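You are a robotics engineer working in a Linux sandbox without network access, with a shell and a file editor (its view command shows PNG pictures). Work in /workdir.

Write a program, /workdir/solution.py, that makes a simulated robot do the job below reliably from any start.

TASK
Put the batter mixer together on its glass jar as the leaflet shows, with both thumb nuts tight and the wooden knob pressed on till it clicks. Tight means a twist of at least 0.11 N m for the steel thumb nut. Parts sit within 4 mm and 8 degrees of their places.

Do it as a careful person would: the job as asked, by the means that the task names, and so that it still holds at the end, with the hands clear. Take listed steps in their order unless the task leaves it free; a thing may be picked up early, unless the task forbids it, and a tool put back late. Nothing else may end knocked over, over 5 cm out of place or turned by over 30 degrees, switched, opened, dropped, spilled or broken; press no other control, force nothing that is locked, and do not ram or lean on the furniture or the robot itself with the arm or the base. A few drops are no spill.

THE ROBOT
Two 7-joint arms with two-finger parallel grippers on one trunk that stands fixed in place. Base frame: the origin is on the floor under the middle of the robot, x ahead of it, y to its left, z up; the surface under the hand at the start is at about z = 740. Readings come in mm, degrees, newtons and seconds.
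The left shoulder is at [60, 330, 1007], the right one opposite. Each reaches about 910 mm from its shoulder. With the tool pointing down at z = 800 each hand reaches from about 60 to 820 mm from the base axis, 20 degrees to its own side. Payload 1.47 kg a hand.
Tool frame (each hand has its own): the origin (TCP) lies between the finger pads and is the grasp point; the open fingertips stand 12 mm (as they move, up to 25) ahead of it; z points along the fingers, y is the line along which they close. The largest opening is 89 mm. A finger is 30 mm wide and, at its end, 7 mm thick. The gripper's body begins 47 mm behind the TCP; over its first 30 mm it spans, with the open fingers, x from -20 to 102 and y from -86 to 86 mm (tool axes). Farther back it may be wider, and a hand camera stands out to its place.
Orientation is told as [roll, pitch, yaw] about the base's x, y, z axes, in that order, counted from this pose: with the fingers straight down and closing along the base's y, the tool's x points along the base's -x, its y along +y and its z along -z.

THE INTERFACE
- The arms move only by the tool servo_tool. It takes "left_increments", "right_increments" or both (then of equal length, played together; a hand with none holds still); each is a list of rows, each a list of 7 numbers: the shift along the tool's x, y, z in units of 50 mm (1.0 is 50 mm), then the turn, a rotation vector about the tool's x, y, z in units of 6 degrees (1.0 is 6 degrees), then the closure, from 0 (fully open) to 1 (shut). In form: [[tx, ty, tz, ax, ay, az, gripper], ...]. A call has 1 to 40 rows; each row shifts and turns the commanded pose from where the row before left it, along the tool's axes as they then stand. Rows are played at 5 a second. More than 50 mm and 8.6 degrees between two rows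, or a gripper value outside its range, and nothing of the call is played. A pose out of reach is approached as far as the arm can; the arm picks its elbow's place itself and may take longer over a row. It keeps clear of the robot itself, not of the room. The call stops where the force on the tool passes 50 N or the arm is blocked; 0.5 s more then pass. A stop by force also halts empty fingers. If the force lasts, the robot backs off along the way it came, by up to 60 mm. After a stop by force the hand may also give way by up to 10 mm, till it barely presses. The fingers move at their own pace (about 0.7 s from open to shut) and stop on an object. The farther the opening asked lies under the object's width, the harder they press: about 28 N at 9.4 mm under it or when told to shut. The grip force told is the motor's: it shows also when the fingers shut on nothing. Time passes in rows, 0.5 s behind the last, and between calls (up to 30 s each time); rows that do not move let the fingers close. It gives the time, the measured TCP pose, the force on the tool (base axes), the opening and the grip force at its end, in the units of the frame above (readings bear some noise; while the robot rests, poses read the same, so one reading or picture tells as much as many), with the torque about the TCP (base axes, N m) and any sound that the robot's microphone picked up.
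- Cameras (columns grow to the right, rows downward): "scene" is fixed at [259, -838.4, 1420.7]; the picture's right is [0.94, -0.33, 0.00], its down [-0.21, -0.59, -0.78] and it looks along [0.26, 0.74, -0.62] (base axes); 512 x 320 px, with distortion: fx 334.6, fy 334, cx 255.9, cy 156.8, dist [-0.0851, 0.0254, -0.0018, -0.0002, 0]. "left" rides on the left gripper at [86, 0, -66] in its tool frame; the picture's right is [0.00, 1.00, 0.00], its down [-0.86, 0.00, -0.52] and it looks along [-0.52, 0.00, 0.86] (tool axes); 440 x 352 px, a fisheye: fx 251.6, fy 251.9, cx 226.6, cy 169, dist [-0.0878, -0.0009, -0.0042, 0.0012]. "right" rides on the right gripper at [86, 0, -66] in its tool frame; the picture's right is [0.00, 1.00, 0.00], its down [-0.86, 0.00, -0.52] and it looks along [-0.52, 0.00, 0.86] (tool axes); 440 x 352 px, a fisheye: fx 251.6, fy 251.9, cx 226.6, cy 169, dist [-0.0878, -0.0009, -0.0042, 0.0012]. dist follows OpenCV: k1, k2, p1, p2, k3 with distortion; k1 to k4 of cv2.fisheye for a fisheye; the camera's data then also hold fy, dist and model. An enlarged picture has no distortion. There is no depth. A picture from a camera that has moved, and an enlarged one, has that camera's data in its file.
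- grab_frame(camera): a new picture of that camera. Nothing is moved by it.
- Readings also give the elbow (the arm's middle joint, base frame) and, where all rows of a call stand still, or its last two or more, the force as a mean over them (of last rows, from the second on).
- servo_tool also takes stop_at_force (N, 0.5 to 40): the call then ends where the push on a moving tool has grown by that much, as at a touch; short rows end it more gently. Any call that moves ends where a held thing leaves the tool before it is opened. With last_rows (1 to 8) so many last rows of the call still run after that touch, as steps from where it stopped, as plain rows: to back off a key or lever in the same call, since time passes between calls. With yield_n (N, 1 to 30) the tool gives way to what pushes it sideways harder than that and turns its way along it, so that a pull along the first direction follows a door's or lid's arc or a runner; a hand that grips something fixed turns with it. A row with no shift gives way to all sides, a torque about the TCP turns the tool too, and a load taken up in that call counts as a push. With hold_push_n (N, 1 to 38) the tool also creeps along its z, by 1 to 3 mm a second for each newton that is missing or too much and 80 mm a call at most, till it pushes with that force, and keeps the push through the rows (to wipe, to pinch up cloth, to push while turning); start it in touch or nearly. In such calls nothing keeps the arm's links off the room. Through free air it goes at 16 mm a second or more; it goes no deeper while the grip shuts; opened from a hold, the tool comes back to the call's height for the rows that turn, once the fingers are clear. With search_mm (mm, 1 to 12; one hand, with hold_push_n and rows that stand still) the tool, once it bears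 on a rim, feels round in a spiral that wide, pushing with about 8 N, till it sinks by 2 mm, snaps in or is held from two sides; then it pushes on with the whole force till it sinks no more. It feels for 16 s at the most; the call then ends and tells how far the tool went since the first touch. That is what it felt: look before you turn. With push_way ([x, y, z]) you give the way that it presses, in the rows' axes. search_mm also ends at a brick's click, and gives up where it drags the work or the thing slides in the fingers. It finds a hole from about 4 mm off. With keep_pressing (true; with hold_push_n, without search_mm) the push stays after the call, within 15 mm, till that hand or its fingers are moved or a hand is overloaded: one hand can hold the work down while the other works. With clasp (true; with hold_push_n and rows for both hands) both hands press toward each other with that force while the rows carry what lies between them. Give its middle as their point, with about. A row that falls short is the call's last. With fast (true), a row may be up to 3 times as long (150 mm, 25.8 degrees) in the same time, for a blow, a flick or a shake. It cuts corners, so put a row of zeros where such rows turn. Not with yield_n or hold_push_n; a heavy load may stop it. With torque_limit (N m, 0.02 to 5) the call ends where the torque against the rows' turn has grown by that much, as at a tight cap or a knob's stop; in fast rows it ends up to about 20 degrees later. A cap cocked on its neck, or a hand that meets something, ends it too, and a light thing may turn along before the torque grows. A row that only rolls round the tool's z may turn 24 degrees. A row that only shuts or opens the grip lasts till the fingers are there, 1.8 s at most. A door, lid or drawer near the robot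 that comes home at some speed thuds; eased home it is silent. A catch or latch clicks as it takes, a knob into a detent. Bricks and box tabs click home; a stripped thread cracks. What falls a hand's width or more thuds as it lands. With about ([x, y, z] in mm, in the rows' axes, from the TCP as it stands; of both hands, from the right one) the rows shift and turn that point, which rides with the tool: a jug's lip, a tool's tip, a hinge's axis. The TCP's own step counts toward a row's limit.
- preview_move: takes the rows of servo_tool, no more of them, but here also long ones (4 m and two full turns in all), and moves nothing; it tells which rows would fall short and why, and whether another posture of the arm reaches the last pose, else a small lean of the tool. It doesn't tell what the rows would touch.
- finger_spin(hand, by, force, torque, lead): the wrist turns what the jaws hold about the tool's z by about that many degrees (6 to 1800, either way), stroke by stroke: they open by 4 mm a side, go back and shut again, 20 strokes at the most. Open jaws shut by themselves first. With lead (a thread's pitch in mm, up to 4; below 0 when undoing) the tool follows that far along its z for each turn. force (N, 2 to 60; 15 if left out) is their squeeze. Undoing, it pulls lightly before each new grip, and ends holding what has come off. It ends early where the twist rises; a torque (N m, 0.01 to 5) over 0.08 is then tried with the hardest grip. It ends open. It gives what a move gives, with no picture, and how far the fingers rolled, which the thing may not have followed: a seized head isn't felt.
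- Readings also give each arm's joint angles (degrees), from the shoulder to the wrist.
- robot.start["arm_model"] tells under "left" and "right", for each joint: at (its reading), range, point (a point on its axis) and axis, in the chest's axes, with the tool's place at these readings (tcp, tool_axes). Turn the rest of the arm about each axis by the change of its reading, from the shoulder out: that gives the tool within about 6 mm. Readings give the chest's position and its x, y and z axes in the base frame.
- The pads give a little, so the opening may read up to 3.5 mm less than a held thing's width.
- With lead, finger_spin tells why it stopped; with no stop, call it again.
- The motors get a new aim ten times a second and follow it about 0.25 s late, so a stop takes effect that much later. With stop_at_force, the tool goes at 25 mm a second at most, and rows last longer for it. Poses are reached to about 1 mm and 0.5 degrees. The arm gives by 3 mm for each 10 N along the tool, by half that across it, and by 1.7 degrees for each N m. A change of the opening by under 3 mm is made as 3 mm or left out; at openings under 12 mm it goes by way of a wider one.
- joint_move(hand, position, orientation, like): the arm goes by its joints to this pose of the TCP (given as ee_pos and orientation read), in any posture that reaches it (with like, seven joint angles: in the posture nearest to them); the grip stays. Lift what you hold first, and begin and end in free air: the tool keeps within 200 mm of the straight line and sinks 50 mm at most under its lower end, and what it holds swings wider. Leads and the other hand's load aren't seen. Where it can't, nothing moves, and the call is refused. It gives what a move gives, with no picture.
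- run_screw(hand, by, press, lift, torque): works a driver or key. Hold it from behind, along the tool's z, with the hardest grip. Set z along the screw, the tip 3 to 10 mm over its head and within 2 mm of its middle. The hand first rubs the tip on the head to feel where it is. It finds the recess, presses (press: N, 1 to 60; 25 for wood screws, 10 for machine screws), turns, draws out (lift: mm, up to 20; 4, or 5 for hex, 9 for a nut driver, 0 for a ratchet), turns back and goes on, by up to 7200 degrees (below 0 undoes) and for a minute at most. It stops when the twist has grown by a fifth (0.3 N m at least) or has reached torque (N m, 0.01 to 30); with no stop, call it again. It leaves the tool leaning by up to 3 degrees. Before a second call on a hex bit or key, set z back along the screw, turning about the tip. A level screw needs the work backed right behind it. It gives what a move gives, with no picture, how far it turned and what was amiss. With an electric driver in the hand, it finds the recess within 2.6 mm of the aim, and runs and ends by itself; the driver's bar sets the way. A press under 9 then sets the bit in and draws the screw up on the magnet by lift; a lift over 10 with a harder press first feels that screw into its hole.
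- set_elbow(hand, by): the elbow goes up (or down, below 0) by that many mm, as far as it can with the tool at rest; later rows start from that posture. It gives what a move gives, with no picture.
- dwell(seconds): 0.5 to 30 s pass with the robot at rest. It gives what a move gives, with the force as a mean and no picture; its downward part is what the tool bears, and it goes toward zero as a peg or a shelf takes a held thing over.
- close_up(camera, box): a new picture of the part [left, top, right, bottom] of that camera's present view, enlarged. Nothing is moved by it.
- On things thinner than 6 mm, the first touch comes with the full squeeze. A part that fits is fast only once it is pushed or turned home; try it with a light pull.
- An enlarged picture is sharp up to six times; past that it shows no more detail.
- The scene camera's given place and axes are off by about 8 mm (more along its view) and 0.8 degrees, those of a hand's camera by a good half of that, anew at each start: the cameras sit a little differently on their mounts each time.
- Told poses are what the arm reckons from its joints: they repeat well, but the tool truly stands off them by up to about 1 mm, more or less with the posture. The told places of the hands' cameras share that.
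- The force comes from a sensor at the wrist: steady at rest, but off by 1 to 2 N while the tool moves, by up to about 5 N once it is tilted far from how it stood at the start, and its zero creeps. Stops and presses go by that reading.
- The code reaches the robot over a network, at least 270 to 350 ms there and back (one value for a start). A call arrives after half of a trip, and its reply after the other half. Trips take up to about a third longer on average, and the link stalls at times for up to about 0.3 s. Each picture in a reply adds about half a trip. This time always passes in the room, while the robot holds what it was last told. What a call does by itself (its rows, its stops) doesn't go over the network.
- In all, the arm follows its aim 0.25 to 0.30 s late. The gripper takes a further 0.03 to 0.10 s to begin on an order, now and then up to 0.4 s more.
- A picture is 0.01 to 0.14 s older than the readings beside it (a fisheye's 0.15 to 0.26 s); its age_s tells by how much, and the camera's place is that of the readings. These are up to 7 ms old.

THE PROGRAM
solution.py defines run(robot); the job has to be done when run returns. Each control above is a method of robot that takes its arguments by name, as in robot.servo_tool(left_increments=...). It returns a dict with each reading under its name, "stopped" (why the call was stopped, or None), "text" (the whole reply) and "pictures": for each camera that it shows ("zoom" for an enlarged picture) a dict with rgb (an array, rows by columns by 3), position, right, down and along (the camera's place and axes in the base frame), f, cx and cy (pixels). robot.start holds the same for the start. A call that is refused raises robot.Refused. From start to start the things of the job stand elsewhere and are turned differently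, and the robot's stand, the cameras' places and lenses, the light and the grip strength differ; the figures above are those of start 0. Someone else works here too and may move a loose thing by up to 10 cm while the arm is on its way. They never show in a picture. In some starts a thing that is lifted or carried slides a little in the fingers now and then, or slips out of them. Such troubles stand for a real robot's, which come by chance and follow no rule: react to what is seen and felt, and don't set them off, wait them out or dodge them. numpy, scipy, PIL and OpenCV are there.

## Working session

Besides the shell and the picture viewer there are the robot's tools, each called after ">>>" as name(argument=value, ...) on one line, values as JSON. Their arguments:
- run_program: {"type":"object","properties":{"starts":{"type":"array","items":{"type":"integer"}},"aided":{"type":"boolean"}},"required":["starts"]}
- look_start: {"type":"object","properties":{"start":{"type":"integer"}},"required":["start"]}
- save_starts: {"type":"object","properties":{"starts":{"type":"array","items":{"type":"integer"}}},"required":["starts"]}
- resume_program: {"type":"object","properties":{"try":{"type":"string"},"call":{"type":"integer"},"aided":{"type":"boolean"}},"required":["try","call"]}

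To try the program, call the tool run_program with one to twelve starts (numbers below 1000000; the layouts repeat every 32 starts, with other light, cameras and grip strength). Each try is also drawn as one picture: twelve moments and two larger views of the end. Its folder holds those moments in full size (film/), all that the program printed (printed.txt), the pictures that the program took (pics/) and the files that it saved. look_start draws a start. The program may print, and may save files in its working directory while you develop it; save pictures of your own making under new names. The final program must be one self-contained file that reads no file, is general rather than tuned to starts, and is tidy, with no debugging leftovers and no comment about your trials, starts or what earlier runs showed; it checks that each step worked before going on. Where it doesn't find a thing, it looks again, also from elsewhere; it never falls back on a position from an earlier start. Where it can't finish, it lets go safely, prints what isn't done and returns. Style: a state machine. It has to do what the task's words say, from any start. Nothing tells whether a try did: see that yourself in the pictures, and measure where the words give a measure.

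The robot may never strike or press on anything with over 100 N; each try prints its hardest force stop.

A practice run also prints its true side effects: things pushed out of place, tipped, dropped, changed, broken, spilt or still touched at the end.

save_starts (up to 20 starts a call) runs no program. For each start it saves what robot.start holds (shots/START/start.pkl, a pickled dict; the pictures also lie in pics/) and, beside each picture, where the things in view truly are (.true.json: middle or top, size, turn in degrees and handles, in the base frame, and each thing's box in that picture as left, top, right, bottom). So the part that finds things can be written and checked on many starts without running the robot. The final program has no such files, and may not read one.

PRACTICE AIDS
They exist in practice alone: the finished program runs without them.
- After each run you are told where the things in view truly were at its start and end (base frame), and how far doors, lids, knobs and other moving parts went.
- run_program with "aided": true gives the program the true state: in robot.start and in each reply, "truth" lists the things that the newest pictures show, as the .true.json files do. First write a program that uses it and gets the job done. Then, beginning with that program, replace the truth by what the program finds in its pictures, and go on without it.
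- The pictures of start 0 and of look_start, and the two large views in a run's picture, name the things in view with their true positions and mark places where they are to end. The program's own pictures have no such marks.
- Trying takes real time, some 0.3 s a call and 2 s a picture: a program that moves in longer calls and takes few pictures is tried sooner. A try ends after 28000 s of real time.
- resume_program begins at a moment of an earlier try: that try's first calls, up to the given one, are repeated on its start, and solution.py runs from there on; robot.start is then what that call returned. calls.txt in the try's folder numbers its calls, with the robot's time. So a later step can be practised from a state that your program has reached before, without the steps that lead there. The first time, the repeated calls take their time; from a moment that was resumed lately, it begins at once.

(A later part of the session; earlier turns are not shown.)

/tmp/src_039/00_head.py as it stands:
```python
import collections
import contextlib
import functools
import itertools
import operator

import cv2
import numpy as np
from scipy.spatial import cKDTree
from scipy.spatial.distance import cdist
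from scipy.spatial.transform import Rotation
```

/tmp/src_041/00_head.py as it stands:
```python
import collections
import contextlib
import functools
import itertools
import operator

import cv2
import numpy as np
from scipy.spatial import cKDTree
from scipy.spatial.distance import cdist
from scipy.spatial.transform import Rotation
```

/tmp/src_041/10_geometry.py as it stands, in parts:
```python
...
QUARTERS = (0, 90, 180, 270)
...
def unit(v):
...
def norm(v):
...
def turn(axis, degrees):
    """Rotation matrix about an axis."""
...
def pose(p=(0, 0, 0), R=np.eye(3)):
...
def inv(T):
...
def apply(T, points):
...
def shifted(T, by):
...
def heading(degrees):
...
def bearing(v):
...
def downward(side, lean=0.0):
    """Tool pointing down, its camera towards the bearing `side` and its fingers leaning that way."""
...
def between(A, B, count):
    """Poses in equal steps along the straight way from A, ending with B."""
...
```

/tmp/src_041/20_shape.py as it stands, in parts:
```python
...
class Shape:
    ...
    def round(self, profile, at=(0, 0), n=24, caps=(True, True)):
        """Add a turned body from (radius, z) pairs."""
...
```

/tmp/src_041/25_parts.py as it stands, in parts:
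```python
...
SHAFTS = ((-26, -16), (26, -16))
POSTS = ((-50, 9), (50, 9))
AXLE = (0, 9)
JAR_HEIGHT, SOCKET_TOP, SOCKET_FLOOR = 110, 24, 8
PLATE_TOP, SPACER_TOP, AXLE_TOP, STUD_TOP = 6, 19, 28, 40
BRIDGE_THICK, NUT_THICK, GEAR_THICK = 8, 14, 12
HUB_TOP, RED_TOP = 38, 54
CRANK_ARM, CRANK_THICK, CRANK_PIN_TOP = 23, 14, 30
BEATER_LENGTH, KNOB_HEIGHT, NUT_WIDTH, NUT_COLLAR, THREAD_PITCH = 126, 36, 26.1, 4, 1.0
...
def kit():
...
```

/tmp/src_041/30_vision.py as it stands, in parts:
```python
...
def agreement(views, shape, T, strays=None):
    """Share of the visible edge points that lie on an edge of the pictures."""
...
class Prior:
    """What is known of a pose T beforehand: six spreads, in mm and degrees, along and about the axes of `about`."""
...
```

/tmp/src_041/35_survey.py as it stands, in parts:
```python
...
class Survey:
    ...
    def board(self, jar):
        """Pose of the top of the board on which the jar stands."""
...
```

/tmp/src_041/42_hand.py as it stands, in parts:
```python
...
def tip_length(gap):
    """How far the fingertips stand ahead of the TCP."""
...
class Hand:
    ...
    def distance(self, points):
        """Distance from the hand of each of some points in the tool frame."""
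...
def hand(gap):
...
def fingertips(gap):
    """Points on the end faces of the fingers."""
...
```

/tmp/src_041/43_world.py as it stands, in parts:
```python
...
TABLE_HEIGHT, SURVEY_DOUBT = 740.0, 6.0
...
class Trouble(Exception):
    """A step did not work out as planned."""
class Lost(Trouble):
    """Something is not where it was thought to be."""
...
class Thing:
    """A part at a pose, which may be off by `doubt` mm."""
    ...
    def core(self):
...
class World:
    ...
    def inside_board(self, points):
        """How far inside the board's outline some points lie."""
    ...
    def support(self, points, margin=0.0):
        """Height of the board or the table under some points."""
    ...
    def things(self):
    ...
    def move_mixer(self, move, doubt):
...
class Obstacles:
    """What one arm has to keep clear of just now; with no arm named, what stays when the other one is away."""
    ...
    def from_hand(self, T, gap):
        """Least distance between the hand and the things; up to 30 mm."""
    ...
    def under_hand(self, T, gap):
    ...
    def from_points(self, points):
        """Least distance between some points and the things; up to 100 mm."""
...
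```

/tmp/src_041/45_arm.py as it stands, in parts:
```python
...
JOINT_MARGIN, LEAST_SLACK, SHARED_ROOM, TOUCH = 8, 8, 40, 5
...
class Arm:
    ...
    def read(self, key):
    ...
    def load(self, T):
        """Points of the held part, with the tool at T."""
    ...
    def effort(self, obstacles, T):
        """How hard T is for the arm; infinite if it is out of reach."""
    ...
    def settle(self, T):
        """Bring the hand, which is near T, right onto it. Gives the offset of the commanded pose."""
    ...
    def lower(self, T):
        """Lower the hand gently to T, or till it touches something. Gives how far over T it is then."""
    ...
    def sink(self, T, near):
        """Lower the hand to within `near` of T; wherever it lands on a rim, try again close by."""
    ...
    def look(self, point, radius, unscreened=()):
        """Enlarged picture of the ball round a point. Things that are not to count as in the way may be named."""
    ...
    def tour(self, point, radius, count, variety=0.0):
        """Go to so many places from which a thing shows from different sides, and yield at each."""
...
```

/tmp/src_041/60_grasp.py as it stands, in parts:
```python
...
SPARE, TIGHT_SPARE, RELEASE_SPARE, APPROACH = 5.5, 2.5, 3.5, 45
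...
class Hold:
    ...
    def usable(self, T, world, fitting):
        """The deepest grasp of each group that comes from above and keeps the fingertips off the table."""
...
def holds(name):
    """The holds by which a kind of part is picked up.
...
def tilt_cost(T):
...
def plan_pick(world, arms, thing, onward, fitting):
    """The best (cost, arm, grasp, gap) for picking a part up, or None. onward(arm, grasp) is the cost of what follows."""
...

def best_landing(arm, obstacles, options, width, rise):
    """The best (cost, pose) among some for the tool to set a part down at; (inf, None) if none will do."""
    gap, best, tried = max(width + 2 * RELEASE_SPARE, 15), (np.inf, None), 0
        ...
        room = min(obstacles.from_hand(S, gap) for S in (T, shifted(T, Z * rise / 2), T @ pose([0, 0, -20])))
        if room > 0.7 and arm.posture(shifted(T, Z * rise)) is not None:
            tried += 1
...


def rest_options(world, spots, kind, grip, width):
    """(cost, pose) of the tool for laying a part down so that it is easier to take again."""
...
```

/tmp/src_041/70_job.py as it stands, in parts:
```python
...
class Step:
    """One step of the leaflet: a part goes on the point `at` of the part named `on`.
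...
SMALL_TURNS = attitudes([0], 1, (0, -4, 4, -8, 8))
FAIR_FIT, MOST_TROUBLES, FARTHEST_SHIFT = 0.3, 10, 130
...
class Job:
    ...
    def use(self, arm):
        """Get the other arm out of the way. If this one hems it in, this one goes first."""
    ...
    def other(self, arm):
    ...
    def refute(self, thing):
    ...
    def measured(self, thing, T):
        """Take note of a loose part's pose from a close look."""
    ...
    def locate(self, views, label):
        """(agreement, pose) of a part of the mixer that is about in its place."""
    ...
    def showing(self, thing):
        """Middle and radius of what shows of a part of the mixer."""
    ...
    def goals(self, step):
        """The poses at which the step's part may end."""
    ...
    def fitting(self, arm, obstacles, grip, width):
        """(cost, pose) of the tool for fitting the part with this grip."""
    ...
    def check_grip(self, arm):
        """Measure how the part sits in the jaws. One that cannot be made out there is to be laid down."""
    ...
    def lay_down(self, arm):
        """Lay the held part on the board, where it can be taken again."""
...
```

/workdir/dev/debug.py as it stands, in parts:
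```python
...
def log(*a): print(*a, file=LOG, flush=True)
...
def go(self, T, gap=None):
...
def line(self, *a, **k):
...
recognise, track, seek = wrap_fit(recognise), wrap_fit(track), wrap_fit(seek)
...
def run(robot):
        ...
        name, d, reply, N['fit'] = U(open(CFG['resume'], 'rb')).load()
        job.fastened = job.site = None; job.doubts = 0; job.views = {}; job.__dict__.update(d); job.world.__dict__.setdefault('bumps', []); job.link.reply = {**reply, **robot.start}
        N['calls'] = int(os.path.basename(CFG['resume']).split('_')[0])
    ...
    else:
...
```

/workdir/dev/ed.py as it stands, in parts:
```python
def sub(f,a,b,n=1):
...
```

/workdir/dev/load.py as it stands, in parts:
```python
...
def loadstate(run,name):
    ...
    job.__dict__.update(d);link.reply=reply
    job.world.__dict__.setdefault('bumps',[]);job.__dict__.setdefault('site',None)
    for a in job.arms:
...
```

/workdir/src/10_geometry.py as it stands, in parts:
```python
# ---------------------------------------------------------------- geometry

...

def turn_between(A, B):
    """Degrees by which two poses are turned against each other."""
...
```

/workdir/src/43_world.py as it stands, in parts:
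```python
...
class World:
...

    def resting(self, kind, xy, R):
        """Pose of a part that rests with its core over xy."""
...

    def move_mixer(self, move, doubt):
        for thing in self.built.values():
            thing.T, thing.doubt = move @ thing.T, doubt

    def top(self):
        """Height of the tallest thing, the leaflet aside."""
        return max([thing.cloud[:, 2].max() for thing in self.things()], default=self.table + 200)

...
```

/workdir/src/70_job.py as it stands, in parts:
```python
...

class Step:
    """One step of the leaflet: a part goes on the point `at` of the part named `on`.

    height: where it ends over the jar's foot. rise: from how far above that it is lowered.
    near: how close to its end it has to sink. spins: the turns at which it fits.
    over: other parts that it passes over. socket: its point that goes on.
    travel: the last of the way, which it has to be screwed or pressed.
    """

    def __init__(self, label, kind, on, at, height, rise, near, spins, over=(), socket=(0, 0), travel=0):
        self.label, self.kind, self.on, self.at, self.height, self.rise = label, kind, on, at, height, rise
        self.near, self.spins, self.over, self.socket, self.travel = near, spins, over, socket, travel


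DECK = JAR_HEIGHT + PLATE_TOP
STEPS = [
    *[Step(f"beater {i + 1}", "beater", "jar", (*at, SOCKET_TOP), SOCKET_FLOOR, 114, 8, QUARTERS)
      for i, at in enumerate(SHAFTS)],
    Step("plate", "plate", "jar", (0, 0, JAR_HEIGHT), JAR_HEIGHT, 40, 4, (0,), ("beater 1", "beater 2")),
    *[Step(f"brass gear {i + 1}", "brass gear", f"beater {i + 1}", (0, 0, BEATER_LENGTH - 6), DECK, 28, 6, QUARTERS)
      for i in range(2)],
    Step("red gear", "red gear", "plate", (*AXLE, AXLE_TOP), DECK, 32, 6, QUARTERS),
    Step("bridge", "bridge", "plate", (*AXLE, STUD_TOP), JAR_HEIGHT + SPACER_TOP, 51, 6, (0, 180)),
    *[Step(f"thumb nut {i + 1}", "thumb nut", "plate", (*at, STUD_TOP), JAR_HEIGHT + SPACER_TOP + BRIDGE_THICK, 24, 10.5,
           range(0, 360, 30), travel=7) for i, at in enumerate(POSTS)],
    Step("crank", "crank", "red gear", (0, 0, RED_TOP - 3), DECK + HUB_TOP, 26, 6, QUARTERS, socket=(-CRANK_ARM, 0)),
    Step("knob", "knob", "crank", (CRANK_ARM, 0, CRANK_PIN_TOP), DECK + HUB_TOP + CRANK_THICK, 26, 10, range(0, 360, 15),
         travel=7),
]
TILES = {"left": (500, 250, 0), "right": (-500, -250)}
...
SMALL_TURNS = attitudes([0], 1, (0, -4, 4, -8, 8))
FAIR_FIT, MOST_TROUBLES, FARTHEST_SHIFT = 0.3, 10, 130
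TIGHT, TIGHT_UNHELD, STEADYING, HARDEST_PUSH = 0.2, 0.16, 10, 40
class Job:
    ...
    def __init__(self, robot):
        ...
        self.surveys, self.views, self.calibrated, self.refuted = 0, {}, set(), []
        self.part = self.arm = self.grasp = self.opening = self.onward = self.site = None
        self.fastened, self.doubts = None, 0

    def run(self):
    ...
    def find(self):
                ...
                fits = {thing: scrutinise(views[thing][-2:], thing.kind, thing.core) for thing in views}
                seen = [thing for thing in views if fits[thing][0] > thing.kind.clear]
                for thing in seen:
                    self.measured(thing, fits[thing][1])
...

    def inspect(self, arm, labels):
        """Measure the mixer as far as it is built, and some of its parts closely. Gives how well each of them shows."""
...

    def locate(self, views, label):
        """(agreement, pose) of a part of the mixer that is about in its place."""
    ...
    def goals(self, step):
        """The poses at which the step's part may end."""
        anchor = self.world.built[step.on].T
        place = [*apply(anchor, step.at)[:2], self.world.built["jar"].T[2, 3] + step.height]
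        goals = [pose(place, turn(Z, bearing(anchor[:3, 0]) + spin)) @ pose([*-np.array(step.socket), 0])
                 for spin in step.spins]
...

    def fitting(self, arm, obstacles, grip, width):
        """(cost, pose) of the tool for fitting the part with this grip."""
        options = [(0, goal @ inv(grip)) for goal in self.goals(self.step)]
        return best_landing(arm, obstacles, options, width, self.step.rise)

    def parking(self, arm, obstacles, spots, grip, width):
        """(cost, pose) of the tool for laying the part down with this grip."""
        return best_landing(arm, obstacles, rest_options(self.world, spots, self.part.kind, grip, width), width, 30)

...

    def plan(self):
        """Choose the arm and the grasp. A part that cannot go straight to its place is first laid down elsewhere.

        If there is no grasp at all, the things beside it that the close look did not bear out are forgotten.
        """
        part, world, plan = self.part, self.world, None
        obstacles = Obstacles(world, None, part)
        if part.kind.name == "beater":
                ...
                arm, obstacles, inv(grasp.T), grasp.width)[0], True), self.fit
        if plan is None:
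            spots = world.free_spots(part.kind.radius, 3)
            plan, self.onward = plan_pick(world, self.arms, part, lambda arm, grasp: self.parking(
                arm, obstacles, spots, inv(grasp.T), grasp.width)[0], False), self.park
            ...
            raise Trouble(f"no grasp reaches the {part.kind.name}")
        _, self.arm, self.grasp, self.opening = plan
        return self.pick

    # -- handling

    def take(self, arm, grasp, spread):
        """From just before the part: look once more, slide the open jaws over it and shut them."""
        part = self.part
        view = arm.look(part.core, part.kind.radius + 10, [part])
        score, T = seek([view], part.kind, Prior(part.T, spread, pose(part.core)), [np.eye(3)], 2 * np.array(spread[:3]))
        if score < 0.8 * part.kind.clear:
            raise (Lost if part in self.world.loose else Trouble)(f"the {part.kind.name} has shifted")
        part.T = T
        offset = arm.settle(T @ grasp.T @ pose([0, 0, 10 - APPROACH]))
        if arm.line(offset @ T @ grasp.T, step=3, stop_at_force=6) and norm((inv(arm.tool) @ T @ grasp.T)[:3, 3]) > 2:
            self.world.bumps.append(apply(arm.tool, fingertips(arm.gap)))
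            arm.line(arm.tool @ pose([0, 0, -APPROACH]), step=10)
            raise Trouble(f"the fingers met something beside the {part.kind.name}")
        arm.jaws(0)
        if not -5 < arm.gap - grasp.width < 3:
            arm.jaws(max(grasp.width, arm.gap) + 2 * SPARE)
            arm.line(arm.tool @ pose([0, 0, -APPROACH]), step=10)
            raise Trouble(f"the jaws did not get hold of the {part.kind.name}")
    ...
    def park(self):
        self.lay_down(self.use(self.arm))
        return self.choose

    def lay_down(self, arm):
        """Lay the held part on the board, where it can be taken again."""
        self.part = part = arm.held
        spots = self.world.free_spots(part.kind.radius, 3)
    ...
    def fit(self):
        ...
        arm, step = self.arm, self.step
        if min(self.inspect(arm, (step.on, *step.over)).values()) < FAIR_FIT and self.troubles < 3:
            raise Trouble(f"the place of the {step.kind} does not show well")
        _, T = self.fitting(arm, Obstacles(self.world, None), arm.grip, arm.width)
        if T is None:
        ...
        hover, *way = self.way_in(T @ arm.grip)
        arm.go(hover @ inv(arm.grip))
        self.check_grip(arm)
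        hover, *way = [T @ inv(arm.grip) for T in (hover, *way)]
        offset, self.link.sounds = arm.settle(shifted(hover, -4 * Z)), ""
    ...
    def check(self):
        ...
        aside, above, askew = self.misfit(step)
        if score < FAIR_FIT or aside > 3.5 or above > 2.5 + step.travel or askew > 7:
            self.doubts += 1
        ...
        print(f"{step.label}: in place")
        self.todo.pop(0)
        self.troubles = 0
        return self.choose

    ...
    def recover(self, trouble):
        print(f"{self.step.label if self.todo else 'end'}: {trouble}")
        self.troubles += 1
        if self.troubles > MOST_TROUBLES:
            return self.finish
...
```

```bash
cd /workdir; cat > /tmp/ps.py <<'E'
import glob,re
for f in sorted(glob.glob('runs/0[34]*/log.txt')):
    L=open(f).read().split('\n');on=False;out=[]
    for l in L:
        if l.startswith('=='):
            if on and 'check' not in l: out.append('|')
            on='plate: fit' in l
            chk='plate: check' in l
        elif on and 'stop_at_force' in l:
            m=re.search(r'pos \[(.*?)\] F \[(.*?)\] M \[(.*?)\].*stop=(\w+)',l)
            z=float(m[1].split()[2]);out.append(f"{z:.1f}{'*' if m[4]!='None' else ''}")
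        elif on and 'locate' in l:
            m=re.search(r'tilt (\S+)',l);out.append('t'+m[1])
        elif on and 'inspect' in l:
            m=re.search(r'a=(\S+).* r \[(.*?)\]',l) 
            if m: out.append('dy'+m[2].split()[2])
        elif 'inspect' in l and chk and ' plate' in l:
            m=re.search(r'core \[(.*?)\] tilt (\S+)',l);out.append('=> '+m[1].split()[2]+' '+m[2])
    if out: print(f[5:16],' '.join(out)[:230])
E
python3 /tmp/ps.py
```

```text
030_start1/ dy0.13 t1.1 t0.4 912.5 909.4 894.5 => 868.2 0.2
030_start10 dy0.02 t0.3 t0.4 912.2 909.5 894.7 => 867.85 0.1
030_start2/ dy0.49 t0.3 t0.7 910.9 908.2 894.5 => 867.8 0.0
030_start3/ dy0.04 t0.2 t0.3 | dy-0.02 t0.2 t0.5 914.3 911.1 897.5* => 867.76 0.1
030_start4/ dy0.11 t1.1 t2.5 913.2 910.1 895.2 => 867.44 0.1
030_start6/ dy1.22 t0.5 t1.6 913.2 910.3 896.2 => 868.04 0.0
030_start7/ dy0.04 t0.3 t0.8 912.1 909.3 895.1 => 868.39 0.2
033_start12 dy-0.67 t2.6 t0.5 909.8 906.8 898.1* 898.2* 898.5* 892.5 => 867.71 0.1
033_start13 dy0.21 t0.4 t0.2 912.2 909.9 895.5 => 868.42 0.1
033_start15 dy-0.1 t0.7 t0.5 912.2 909.6 894.9 => 869.19 0.1
034_start14 dy-0.12 t2.2 t2.9 923.2* 923.3* 923.4* 923.4* 922.9* 911.7 908.2 894.1 => 867.99 0.0
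034_start15 dy-0.22 t0.4 t0.4 912.4 909.1 894.6 => 867.91 0.1
034_start16 dy0.96 t0.0 t0.3 911.6 908.8 894.8 => 867.51 0.1
034_start20 dy0.36 t0.6 t2.8 913.0 910.1 895.1 => 868.08 0.1
034_start23 dy0.64 t2.5 t0.8 910.1 907.2 893.0 => 867.77 0.1
034_start29 dy-0.37 t2.4 t2.0 912.5 909.9 894.5 => 867.62 0.2
034_start31 dy0. t0.0 t0.3 912.8 910.1 895.1 => 867.88 0.0
034_start5/ dy0.87 t2.3 t2.4 912.8 910.2 895.4 => 868.52 0.0
035_start14 dy0.36 t0.1 t0.4 912.9 910.0 895.5 => 867.77 0.0
035_start17 dy0.87 t0.9 t0.8 912.8 910.2 895.4 => 867.69 0.1
035_start18 dy0.65 t2.7 t0.3 913.4 910.7 895.6 => 867.84 0.1
035_start19 dy0.45 t0.4 t0.3 915.7 913.1 898.1 => 867.85 0.0
035_start5/ dy-0.01 t0.5 t0.3 911.5 908.1 894.5 => 867.42 0.0
035_start8/ dy-0.06 t0.6 t0.1 910.7 907.6 894.0 => 866.86 0.0
035_start9/ dy0.13 t0.3 t2.3 911.8 909.3 894.5 => 867.89 0.1
039_start0/ dy0.49 t0.7 t1.0 912.4 909.6 894.6 => 866.98 0.0
039_start1/ dy0.19 t2.3 t0.2 911.6 908.2 894.6 => 868.01 0.0
039_start2/ dy-0.15 t0.6 t0.8 911.2 908.3 894.5 => 867.93 0.1
039_start24 dy0.3 t0.5 t0.0 | dy-0.14 t2.8 t0.5 922.2* 918.0* 919.4* 919.4* 919.5* 919.0* 919.1* 919.0* 919.2* 919.3* 919.4* 919.6* 919.2* 918.5* 918.5* | dy0.22 t0.7 t1.4 | dy-0.43 t0.7 t0.5 913.7 910.5 896.4 => 868.22 0.1
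039_start28 dy0.24 t0.3 t2.1 915.4 912.7 898.8 => 867.71 0.1
039_start3/ dy1.1 t0.5 t0.2 915.6 912.3 897.8 => 867.85 0.0
039_start30 dy0.48 t0.6 t2.1 911.8 908.6 894.9 => 868.66 0.1
039_start4/ dy-0.12 t0.1 t2.3 912.9 910.2 895.9 => 867.94 0.0
041_start37 dy5.58 | dy-4.78 | dy-3.48 t1.8 t2.5 911.3 908.5 900.6* 900.3* 900.4* 900.3* 900.0* 900.2* 900.3* 902.4* 902.9* 902.7* 902.3* 902.2* 901.1* 901.2* 901.9* | dy6.6 t2.0 t2.7 914.4 911.8 900.7* 897.3 => 868.14 0.1
041_start38 dy1.09 t0.2 t0.2 914.6 912.3 897.2 => 867.61 0.1
041_start39 dy-0.04 t0.5 t0.4 912.0 908.8 894.8 => 867.57 0.1
041_start42 dy-0.28 t1.3 t0.7 917.6 914.6 901.1 => 868.19 0.2
041_start43 dy-0.84 t2.5 t2.1 913.3 910.6 897.8 => 868.82 0.0
041_start44 dy5.59 t2.6 t1.1 914.4 911.4 901.1* 901.2* 901.1* 901.2* 901.1* 901.0* 901.2* 901.3* 901.7* 901.4* 899.2* => 871.36 2.9
041_start60 dy0.56 t0.2 t0.9 910.8 907.7 893.9 => 868.55 0.1
041_start61 dy-0.03 t0.6 t0.2 917.9 914.5 901.1 => 868.61 0.1
```

```bash
cd /workdir; grep -n 'inspect . jar' runs/041_start44/log.txt | cut -c1-150 | head; grep -n 'inspect . jar\|FAKE' runs/041_start37/log.txt | cut -c1-150 | head -14; cat > /tmp/j.py <<'E'
exec(open('/workdir/dev/load.py').read())
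V,k,x,a,s,T=loadfit('041_start44',50)
for dy in np.arange(-8,4,1.):
    S=T@pose(R=turn(Z,dy)); print(dy, round(agreement(V,k.shape,S),3), end='; ')
ims=[dots(v,k.shape,T,2) for v in V]
print([i.shape for i in ims])
sheet('/workdir/dev/m.png',[cv2.resize(i,(800,800)) for i in ims],2)
E
python3 /tmp/j.py
```

```text
68:  fit32 inspect r jar a=0.67 core [615.62  19.09 764.47] tilt 0.0 yaw -90.1 d [ 1.91 -2.38  0.47] r [ 0.02 -0.02 -0.1 ]
69:  fit33 inspect r jar a=0.67 core [615.64  19.12 764.45] tilt 0.0 yaw -90.1
75:  fit35 inspect r jar a=0.70 core [615.32  19.22 764.22] tilt 0.1 yaw -90.0 d [-0.13 -0.3  -0.26] r [-0.05  0.11  0.07]
102:  fit43 inspect r jar a=0.60 core [615.6   18.92 764.37] tilt 0.1 yaw -90.1 d [0.3  0.28 0.15] r [ 0.05 -0.17 -0.08]
107:  fit45 inspect r jar a=0.58 core [615.65  19.24 764.12] tilt 0.1 yaw -89.8 d [-0.32  0.05 -0.25] r [-0.    0.21  0.31]
121:  fit50 inspect r jar a=0.68 core [615.78  18.99 764.22] tilt 0.1 yaw -84.2 d [0.25 0.13 0.1 ] r [ 0.03 -0.13  5.59]
56:  fit30 inspect r jar a=0.63 core [514.56  20.54 763.84] tilt 0.1 yaw -90.1 d [ 0.46 -0.44 -0.16] r [-0.03  0.1  -0.13]
57:  fit31 inspect r jar a=0.63 core [514.56  20.54 763.84] tilt 0.1 yaw -90.1
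62:  fit33 inspect r jar a=0.61 core [514.28  20.27 763.68] tilt 0.2 yaw -90.3 d [ 0.27 -0.28 -0.16] r [-0.13 -0.15 -0.15]
94:  fit43 inspect r jar a=0.57 core [514.35  20.4  763.72] tilt 0.1 yaw -90.3 d [-0.13  0.08  0.04] r [ 0.12 -0.01  0.01]
99:  fit45 inspect r jar a=0.56 core [514.29  20.21 763.8 ] tilt 0.1 yaw -89.9 d [ 0.2  -0.06  0.08] r [-0.08  0.15  0.39]
112:   FAKE SHIFT [49.65 51.78  0.  ]
114:  fit50 inspect l jar a=0.07 core [563.82  73.66 761.87] tilt 0.3 yaw -65.1 d [-1.61  0.44 -1.93] r [0.07 0.18 5.58]
115:  fit51 inspect l jar a=0.08 core [554.05  76.57 766.88] tilt 0.2 yaw -43.1
123:  fit52 inspect l jar a=0.04 core [682.45  61.47 766.3 ] tilt 0.2 yaw -75.5 d [3.52 2.42 2.52] r [-0.    0.12 -4.78]
124:  fit53 inspect l jar a=0.07 core [690.31  65.75 760.06] tilt 0.1 yaw -90.1
143:  fit57 inspect l jar a=0.19 core [511.37  16.4  763.69] tilt 0.3 yaw -74.2 d [-2.47  0.2  -0.11] r [ 0.16  0.24 -3.48]
144:  fit58 inspect l jar a=0.43 core [514.93  20.46 764.09] tilt 0.4 yaw -96.8
169:  fit62 inspect l jar a=0.54 core [515.06  20.03 763.98] tilt 0.1 yaw -90.2 d [ 0.41  0.18 -0.11] r [0.19 0.1  6.6 ]
-8.0 0.621; -7.0 0.623; -6.0 0.623; -5.0 0.613; -4.0 0.617; -3.0 0.613; -2.0 0.618; -1.0 0.625; 0.0 0.626; 1.0 0.623; 2.0 0.623; 3.0 0.619; [(880, 880, 3), (880, 880, 3)]
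```

View /workdir/dev/m.png

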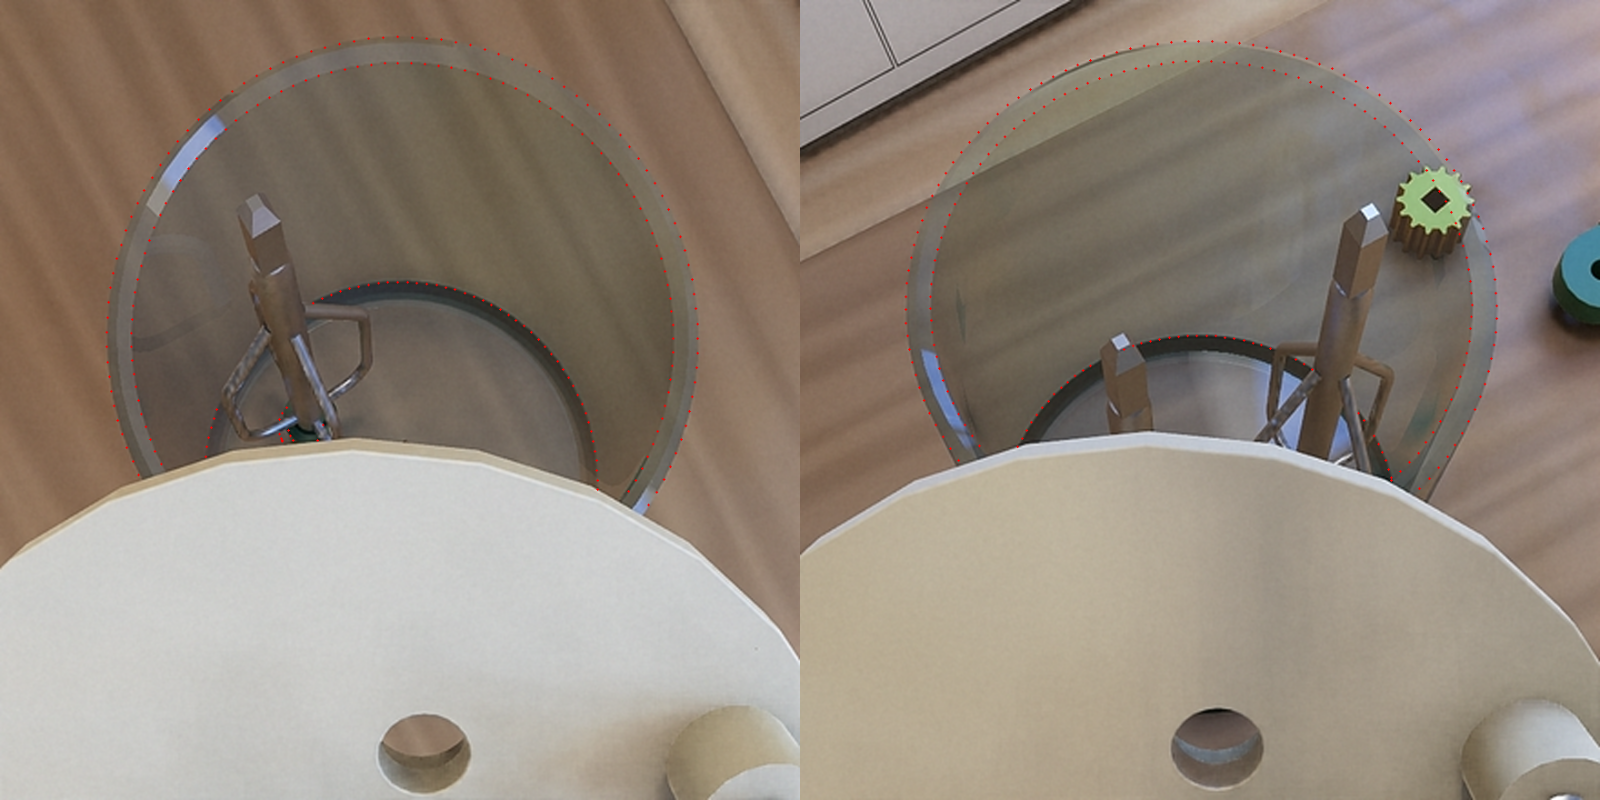

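```bash
cd /workdir; cat > /tmp/e1.py <<'E'
exec(open('/workdir/dev/ed.py').read())
sub('geometry','''def turn_between(A, B):''','''def levelled(T):
    """A pose brought down to the floor and stood upright."""
    return pose([*T[:2, 3], 0], turn(Z, bearing(T[:3, 0])))


def turn_between(A, B):''')
sub('world','''    def move_mixer(self, move, doubt):
        for thing in self.built.values():
            thing.T, thing.doubt = move @ thing.T, doubt
''','''    def move_mixer(self, move, doubt):
        """Move the base and what sits on it. What stands under it only slides and turns along."""
        base = self.base().T
        slide = levelled(move @ base) @ inv(levelled(base))
        for thing in self.built.values():
            thing.T, thing.doubt = (slide if thing.T[2, 3] < base[2, 3] - 20 else move) @ thing.T, doubt
''')
sub('world','''    def resting(self, kind, xy, R):''','''    def sunk(self, points):
        """How deep some points lie in the board or the table."""
        return float((self.support(points, -4.0) - points[..., 2]).max())

    def resting(self, kind, xy, R):''')
cut('job','class Step:','TILES =','''class Step:
    """One step of the leaflet: a part goes on the point `at` of the part named `on`.

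    height: where it ends, over the jar's foot or else over the plate's underside. rise: from how far above
    that it is lowered. near: how close to its end it has to sink. spins: the turns at which it fits.
    over: other parts that it passes over. socket: its point that goes on.
    travel: the last of the way, which it has to be screwed or pressed. play: how far askew it may sit.
    """

    def __init__(self, label, kind, on, at, height, rise, near, spins, over=(), socket=(0, 0), travel=0, play=7):
        self.label, self.kind, self.on, self.at, self.height, self.rise = label, kind, on, at, height, rise
        self.near, self.spins, self.over, self.socket, self.travel, self.play = near, spins, over, socket, travel, play


STEPS = [
    *[Step(f"beater {i + 1}", "beater", "jar", (*at, SOCKET_TOP), SOCKET_FLOOR, 114, 8, QUARTERS)
      for i, at in enumerate(SHAFTS)],
    Step("plate", "plate", "jar", (0, 0, JAR_HEIGHT), JAR_HEIGHT, 40, 2.5, (0,), ("beater 1", "beater 2"), play=1.5),
    *[Step(f"brass gear {i + 1}", "brass gear", f"beater {i + 1}", (0, 0, BEATER_LENGTH - 6), PLATE_TOP, 28, 6, QUARTERS)
      for i in range(2)],
    Step("red gear", "red gear", "plate", (*AXLE, AXLE_TOP), PLATE_TOP, 32, 6, QUARTERS),
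    Step("bridge", "bridge", "plate", (*AXLE, STUD_TOP), SPACER_TOP, 51, 6, (0, 180)),
    *[Step(f"thumb nut {i + 1}", "thumb nut", "plate", (*at, STUD_TOP), SPACER_TOP + BRIDGE_THICK, 24, 10.5,
           range(0, 360, 30), travel=7) for i, at in enumerate(POSTS)],
    Step("crank", "crank", "red gear", (0, 0, RED_TOP - 3), PLATE_TOP + HUB_TOP, 26, 6, QUARTERS, socket=(-CRANK_ARM, 0)),
    Step("knob", "knob", "crank", (CRANK_ARM, 0, CRANK_PIN_TOP), PLATE_TOP + HUB_TOP + CRANK_THICK, 26, 10,
         range(0, 360, 15), travel=7),
]
''')
sub('job','''        self.part = self.arm = self.grasp = self.opening = self.onward = self.site = None
        self.fastened, self.doubts = None, 0
''','''        self.part = self.arm = self.grasp = self.opening = self.onward = self.site = None
        self.gauged, self.fastened, self.doubts, self.parked = None, None, 0, 0
''')
sub('job','''                seen = [thing for thing in views if fits[thing][0] > thing.kind.clear]
''','''                seen = [thing for thing, (score, T) in fits.items()
                        if score > thing.kind.clear and self.world.sunk(apply(T, thing.kind.cloud)) < 4]
''')
cut('job','    def inspect(self, arm, labels):','    def locate(self','''    def base_in_view(self):
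        """The kind as which the mixer's base shows by now, and the parts that it is made of."""
        base = self.world.base()
        if any(step.label == "bridge" for step in self.todo):
            return base.kind, (base,)
        return kit()["bridged plate"], (base, self.world.built["bridge"])

    def locate_base(self, views, kind):
        """(agreement, pose) of the mixer's base. It is taken to stand as it stood, unless the pictures speak against it."""
        base, spread = self.world.base(), (5, 5, 2, 0.5, 0.5, 5)
        score, T = seek(views, kind, Prior(base.T, spread), SMALL_TURNS)
        if score < 1.3 * kind.clear or base.doubt:
            elsewhere = recognise(views, kind, base.core, (14, 14, 3))[1]
            return max((score, T), seek(views, kind, Prior(elsewhere, spread), SMALL_TURNS), key=first)
        unmoved = track(views, kind, Prior(base.T, spread), 1.5)
        return unmoved if unmoved[0] > 0.96 * score else (score, T)

    def inspect(self, arm, labels):
        """Measure the mixer as far as it is built, and some of its parts closely. Gives how well each of them shows."""
        built, base, (kind, body) = self.world.built, self.world.base(), self.base_in_view()
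        close, wide = {label: [] for label in labels if built[label] is not base}, []
        middle = apply(base.T, [0, 0, 8 if "plate" in built else 65])
        for _ in self.use(arm).tour(middle, 80, 2):
            wide.append(arm.look(middle, 88, body))
            for label in close:
                close[label].append(arm.look(*self.showing(built[label]), [built[label]]))
        score, T = self.locate_base(wide, kind)
        if score < kind.clear:
            if base.doubt:
                self.refute(base)
            base.doubt = SURVEY_DOUBT
            raise Lost(f"the {base.kind.name} is not where it was")
        self.world.move_mixer(T @ inv(base.T), 0.0)
        self.site, scores = base.core[:2], dict.fromkeys(labels, score)
        for label, views in close.items():
            scores[label], built[label].T = self.locate(views, label)
        return scores

    def gauge(self):
        """Measure the part's place with the camera of the arm that is to put it there, if possible before it is picked."""
        arm, step = self.arm, self.step
        if min(self.inspect(arm, (step.on, *step.over)).values()) < POOR_FIT and self.troubles < 3:
            raise Trouble(f"the place of the {step.kind} does not show well")
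        self.gauged = arm
        return self.plan if arm.held is None else self.fit

    def glance(self, arm):
        """See, from just over it, that the mixer still stands where it was measured."""
        base, (kind, body) = self.world.base(), self.base_in_view()
        view = arm.look(apply(base.T, [0, 0, 8 if "plate" in self.world.built else 65]), 75, body)
        if track([view], kind, Prior(base.T, (1, 1, 1, 0.3, 0.3, 1)))[0] < 0.5 * kind.clear and self.troubles < 3:
            raise Trouble(f"the {base.kind.name} does not show where it was")

''')
sub('job','''        anchor = self.world.built[step.on].T
        place = [*apply(anchor, step.at)[:2], self.world.built["jar"].T[2, 3] + step.height]
''','''        anchor, base = self.world.built[step.on].T, self.world.built["jar" if step.on == "jar" else "plate"].T
        place = [*apply(anchor, step.at)[:2], base[2, 3] + step.height]
''')
sub('job','''    def fitting(self, arm, obstacles, grip, width):
        """(cost, pose) of the tool for fitting the part with this grip."""
        options = [(0, goal @ inv(grip)) for goal in self.goals(self.step)]
        return best_landing(arm, obstacles, options, width, self.step.rise)
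''','''    def fitting(self, arm, obstacles, grip, width):
        """(cost, pose) of the tool for fitting the part with this grip. A plan keeps some room in hand."""
        options = [(3 * (self.gauged not in (None, arm)), goal @ inv(grip)) for goal in self.goals(self.step)]
        return best_landing(arm, obstacles, options, width, self.step.rise, 0.7 if arm.held is None else 0.05)
''')
sub('job','''rest_options(self.world, spots, self.part.kind, grip, width), width, 30)''','''rest_options(self.world, spots, self.part.kind, grip, width), width, 30, 0.7)''')
sub('grasp','''def best_landing(arm, obstacles, options, width, rise):
    """The best (cost, pose) among some for the tool to set a part down at; (inf, None) if none will do."""''','''def best_landing(arm, obstacles, options, width, rise, need):
    """The best (cost, pose) among some for the tool to set a part down at; (inf, None) if none has the room needed."""''')
sub('grasp','if room > 0.7 and arm.posture','if room > need and arm.posture')
cut('job','    def plan(self):','        part, world, plan','''    def plan(self):
        """Choose the arm and the grasp. A part that cannot go straight to its place is first laid down elsewhere.

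        If there is no grasp at all, the things beside it that the close look did not bear out are forgotten;
        if that is no help, the part is pushed into the open.
        """
''')
sub('job','''        if plan is None:
            self.part, world.bumps = None, []
''','''        if plan is None and self.troubles > 1:
            self.shove()
        if plan is None:
            self.part, world.bumps = None, []
''')
sub('job','''        _, self.arm, self.grasp, self.opening = plan
        return self.pick

    # -- handling
''','''        _, self.arm, self.grasp, self.opening = plan
        if self.gauged is None and self.onward != self.park:
            self.arm = self.arm if self.onward == self.fit else self.other(self.arm)
            return self.gauge
        return self.pick

    # -- handling

    def shove(self):
        """Push a hemmed-in part along the table with the shut fingers, if there is a way."""
        part, plan = self.part, plan_shove(self.world, self.arms, self.part)
        if plan is not None:
            arm, start, end = plan
            self.use(arm).go(shifted(start, APPROACH * Z), 0)
            offset = arm.settle(shifted(start, 25 * Z))
            if arm.lower(offset @ start) < 2:
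                arm.line(offset @ end, step=3, stop_at_force=2 * TOUCH)
                arm.line(shifted(arm.aim, 5 * unit(start[:3, 3] - end[:3, 3])), step=3)
            arm.line(shifted(arm.aim, APPROACH * Z), step=8)
            self.world.loose.remove(part)
            raise Lost(f"the {part.kind.name} was hemmed in and had to be pushed aside")
''')
sub('job','''        self.lay_down(self.use(self.arm))
        return self.choose
''','''        self.lay_down(self.use(self.arm))
        self.parked += 1
        if self.parked > 2:
            raise Trouble(f"the {self.part.kind.name} had to be laid down once more")
        return self.choose
''')
sub('job','''        if min(self.inspect(arm, (step.on, *step.over)).values()) < FAIR_FIT and self.troubles < 3:
            raise Trouble(f"the place of the {step.kind} does not show well")
        _, T = self.fitting(''','''        if self.gauged is not arm:
            return self.gauge
        _, T = self.fitting(''')
sub('job','''        arm.go(hover @ inv(arm.grip))
        self.check_grip(arm)
''','''        self.use(arm).go(hover @ inv(arm.grip))
        self.glance(arm)
        self.check_grip(arm)
''')
sub('job','askew > 7:','askew > step.play:')
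sub('job','''        self.todo.pop(0)
        self.troubles = 0
''','''        self.todo.pop(0)
        self.gauged, self.troubles, self.parked = None, 0, 0
''')
sub('job','''        self.troubles += 1
        if self.troubles''','''        self.gauged, self.troubles = None, self.troubles + 1
        if self.troubles''')
sub('job','FAIR_FIT, MOST_TROUBLES, FARTHEST_SHIFT = 0.3, 10, 130','FAIR_FIT, POOR_FIT, MOST_TROUBLES, FARTHEST_SHIFT = 0.3, 0.22, 10, 130')
open('/workdir/src/60_grasp.py','a').write('''
def shove_starts(world, thing, way):
    """(cost, pose) of the tool with the shut fingertips down behind a thing, to push it that way."""
    for side, lean, roll, aside in itertools.product(range(0, 360, 30), (0, -20, 20, -40, 40), (0, -20, 20), (0, -8, 8)):
        R = downward(bearing(way) + side, lean) @ turn(X, roll)
        T = pose(thing.core + aside * np.cross(Z, way) - tip_length(0) * R[:, 2], R)
        T = shifted(T, Z * (thing.cloud[:, 2].min() + 2.5 - apply(T, fingertips(0))[:, 2].min()))
        yield tilt_cost(T) + abs(aside) / 4 + 2 * abs(R[:, 0] @ way), T


def plan_shove(world, arms, thing):
    """The (arm, start, end) with which shut fingers push a thing to where it can be picked up, or None."""
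    obstacles, cloud, moves = Obstacles(world, None, thing), thing.cloud, []
    tall = cKDTree(obstacles.points[obstacles.points[:, 2] > world.table + 45, :2])
    for side, far in itertools.product(range(0, 360, 15), (45, 80)):
        path = np.vstack([cloud + distance * heading(side) for distance in np.arange(far, 5, -7)])
        free = obstacles.from_points(path) > min(3, obstacles.from_points(cloud) - 1)
        if free and world.sunk(path) < 4 and (path[:, 0].min() > 380 or heading(side)[0] > 0):
            end = path[:len(cloud), :2]
            reach = min(norm(end.mean(0) - arm.chain.shoulder[:2]) for arm in arms)
            moves.append((max(0, 110 - tall.query(end)[0].min()) / 10 + max(0, reach - 560) / 20 + far / 40, side, far))
    for _, side, far in sorted(moves)[:12]:
        way, moved = heading(side), Thing(thing.kind, shifted(thing.T, far * heading(side)))
        others = copy.copy(world)
        others.loose = [other for other in world.loose if other is not thing]
        if plan_pick(others, arms, moved, lambda arm, grasp: 0, False) is None:
            continue
        for _, T in sorted(shove_starts(world, thing, way), key=first):
            back = next((d for d in range(10, 90, 2) if hand(0).distance(apply(inv(shifted(T, -d * way)), cloud)).min() > 5), 90)
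            start, end = shifted(T, -back * way), shifted(T, (far + 5 - back) * way)
            path = [shifted(start, APPROACH * Z), shifted(start, 20 * Z), start, *between(start, end, 5)]
            if all(obstacles.under_hand(S, 0) > 1.2 and obstacles.from_hand(S, 0) > 2 for S in path):
                for arm in arms:
                    if all(arm.effort(obstacles, S) < np.inf for S in (path[0], start, end)):
                        return arm, start, end
    return None


''')
sub('head','import contextlib\n','import contextlib\nimport copy\n')
sub('/workdir/dev/debug.py','job.fastened = job.site = None; job.doubts = 0;','job.fastened = job.site = job.gauged = None; job.doubts = job.parked = 0;')
sub('/workdir/dev/load.py',"job.__dict__.setdefault('site',None)","job.__dict__.setdefault('site',None);job.__dict__.setdefault('gauged',None);job.__dict__.setdefault('parked',0)")
E
python3 /tmp/e1.py; cat src/00_head.py; grep -n 'DECK' src/*.py dev/*.py; tail -5 src/60_grasp.py | cat -A | cut -c1-60; sed -n '/^def rest_options/,/^def shove_starts/p' src/60_grasp.py | tail -6
cat > /tmp/sh.py <<'E'
exec(open('/workdir/dev/load.py').read())
for run,st in [a.split(':') for a in sys.argv[1:]]:
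    job=loadstate(run,st);w=job.world;p=job.part
    t=time.time();r=plan_shove(w,job.arms,p)
    print(run,st,p.kind.name,p.core,'jar',w.built['jar'].core,'%.1fs'%(time.time()-t))
    if r: print('  ',r[0].name,r[1][:3,3],r[2][:3,3],r[1][:3,2],r[1][:3,0])
E
OMP_NUM_THREADS=1 python3 /tmp/sh.py 041_start37:461_plan 041_start43:139_plan 041_start44:1053_plan
```

```text
import collections
import contextlib
import copy
import functools
import itertools
import operator

import cv2
import numpy as np
from scipy.spatial import cKDTree
from scipy.spatial.distance import cdist
from scipy.spatial.transform import Rotation


                    if all(arm.effort(obstacles, S) < np.inf
                        return arm, start, end$
    return None$
$
$
                options.append((cost + tilts[tilt] + 0.5 * drop + facing, shifted(T, Z * drop)))
    return options



def shove_starts(world, thing, way):
041_start37 461_plan brass gear [676.36  -5.78 745.88] jar [515.2   20.64 764.48] 3.7s
   left [684.36  28.22 766.47] [684.36 -21.78 766.47] [ 0.  0. -1.] [-0. -1.  0.]
041_start43 139_plan beater [724.09 -41.67 767.04] jar [614.98 -28.85 764.97] 50.6s
   left [715.88   5.11 784.16] [740.88 -38.19 784.16] [ 0.01 -0.69 -0.72] [ 0.38 -0.66  0.64]
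041_start44 1053_plan bridge [546.52  66.91 755.92] jar [617.65  17.25 761.74] 27.1s
   left [522.96   0.91 782.23] [522.96  85.91 782.23] [ 0.64 -0.   -0.77] [-0.77  0.   -0.64]
```

```bash
cd /workdir; cat /tmp/why.py; python3 - <<'E'
exec(open('/workdir/dev/load.py').read())
for run,st in (('041_start37','461_plan'),('041_start43','139_plan'),('041_start44','1053_plan')):
    job=loadstate(run,st);w=job.world;p=job.part
    print(run,p.kind.name,p.core,p.T[:3,2],p.T[:3,0],'board',w.board[:3,3],w.board[:3,0],'in',w.inside_board(p.core),'sheet',w.sheet[24] if len(w.sheet) else None)
    for t in w.things():
        d=cKDTree(p.cloud).query(t.cloud)[0].min()
        if d<70 and t is not p: print('   ',t.kind.name,t.core,t.doubt,round(d,1))
E
```

```text
exec(open('/workdir/dev/load.py').read())
for run,st in [a.split(':') for a in sys.argv[1:]]:
    job=loadstate(run,st);w=job.world;th=job.part
    print('---',run,st,'core',th.core,'axis',th.T[:3,2],'board',w.board[:3,3],'%.2f'%bearing(w.board[:3,0]),'inside %.1f'%w.inside_board(th.core),'leaf',w.sheet[0],w.sheet[47])
    print('   near',[(t.kind.name,t.core.round(),t.doubt) for t in w.things() if t is not th and norm(t.core-th.core)<160])
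    obs=Obstacles(w,None,th);C=collections.Counter()
    for h in holds(th.kind.name):
      for g in h.usable(th.T,w,False):
        T=th.T@g.T
        sl=[a.chain.slack(T) for a in job.arms]
        if max(sl)<LEAST_SLACK: C['reach',int(round(max(sl),-1))]+=1;continue
        gap=g.width+5
        room=min(obs.from_hand(T@pose([0,0,-b]),gap) for b in (0,22,45))
        if room<.3:
            loc=apply(inv(T),obs.points);d=hand(gap).distance(loc)-obs.doubt;p=obs.points[d.argmin()]
            who='sheet' if d.argmin()<len(w.sheet) else min([t for t in w.things() if t is not th],key=lambda t:np.linalg.norm(t.cloud-p,axis=1).min()).kind.name
            C['room',who]+=1;continue
        if obs.under_hand(T,gap)<1.2: C['under']+=1;continue
        if hand(gap).distance(apply(inv(g.T),th.kind.cloud)).min()<1.5: C['self']+=1;continue
        C[tuple('slack' if a.chain.slack(T)<LEAST_SLACK else 'effort' if a.effort(obs,T)==np.inf else 'approach' if a.posture(T@pose([0,0,-45])) is None else 'OK' for a in job.arms)]+=1
    print('   ',dict(C))
041_start37 brass gear [676.36  -5.78 745.88] [ 0.   -0.01  1.  ] [-0.39  0.92  0.01] board [496.    20.58 751.99] [ 1. -0. -0.] in -10.399311071503178 sheet [757.8   56.57 739.84]
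    knob [643.66 -85.72 764.1 ] 6.0 56.8
041_start43 beater [724.09 -41.67 767.04] [-0.93 -0.35 -0.13] [ 0.33 -0.63 -0.7 ] board [595.28 -29.83 751.99] [ 1. -0. -0.] in 41.15967210795711 sheet [825.96 -78.58 740.09]
    jar [614.98 -28.85 764.97] 0.0 0.5
041_start44 bridge [546.52  66.91 755.92] [-0.02  0.01  1.  ] [0.7  0.72 0.  ] board [594.9   22.17 751.99] [ 1.  0. -0.] in 121.70419249143262 sheet [811.11  83.1  740.02]
    crank [480.01 -22.3  761.66] 0.0 24.0
    jar [617.65  17.25 761.74] 0.0 10.5
    beater [600.11  42.86 818.84] 0.0 36.2
    beater [602.67  -9.61 820.71] 0.0 70.0
```

```bash
cd /workdir; OMP_NUM_THREADS=1 python3 /tmp/why.py 041_start37:461_plan 041_start43:139_plan; python3 - <<'E'
exec(open('/workdir/dev/load.py').read())
job=loadstate('041_start37','461_plan');w=job.world;p=job.part
print([(t.kind.name,t.core.round(),t.doubt) for t in w.loose]); print(len(w.bumps), w.sheet[[0,47,-1]])
for h in holds(p.kind.name):
    print(len(h.grasps),len(h.usable(p.T,w,False)),len(h.usable(p.T,w,True)))
E
```

```text
--- 041_start37 461_plan core [676.36  -5.78 745.88] axis [ 0.   -0.01  1.  ] board [496.    20.58 751.99] -0.09 inside -10.4 leaf [ 749.41 -157.73  738.73] [765.84 261.94 740.91]
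   near [('knob', array([644., -86., 764.]), 6.0)]
    {('reach', -140): 2, ('reach', -130): 2, ('room', 'jar'): 6, ('reach', -80): 4, ('reach', -20): 4, ('room', 'sheet'): 1, 'under': 1}
--- 041_start43 139_plan core [724.09 -41.67 767.04] axis [-0.93 -0.35 -0.13] board [595.28 -29.83 751.99] -0.12 inside 41.2 leaf [ 836.38 -292.8   739.79] [815.97 126.7  740.38]
   near [('brass gear', array([688.,  71., 762.]), 6.0), ('jar', array([615., -29., 765.]), 0.0), ('beater', array([598.,  -5., 824.]), 0.0)]
    {('reach', -110): 6, ('reach', -120): 8, ('reach', -130): 6, ('reach', -40): 6, ('reach', -50): 8, ('reach', -60): 8, ('room', 'jar'): 66, ('reach', 0): 4, ('reach', -80): 2, ('reach', -10): 2}
[('rails', array([ 519., -180.,  755.]), 0.0), ('red gear', array([ 490., -372.,  769.]), 6.0), ('bridge', array([ 520., -180.,  756.]), 6.0), ('crank', array([ 671., -263.,  761.]), 6.0), ('brass gear', array([676.,  -6., 746.]), 0.0), ('thumb nut', array([ 604., -267.,  762.]), 6.0), ('thumb nut', array([ 607., -339.,  762.]), 6.0), ('knob', array([644., -86., 764.]), 6.0), ('stand', array([605., 275., 765.]), 6.0), ('stand', array([605., 190., 764.]), 6.0)]
0 [[ 749.41 -157.73  738.73]
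 [ 765.84  261.94  740.91]
 [ 900.73  255.28 1005.43]]
24500 20 20
```

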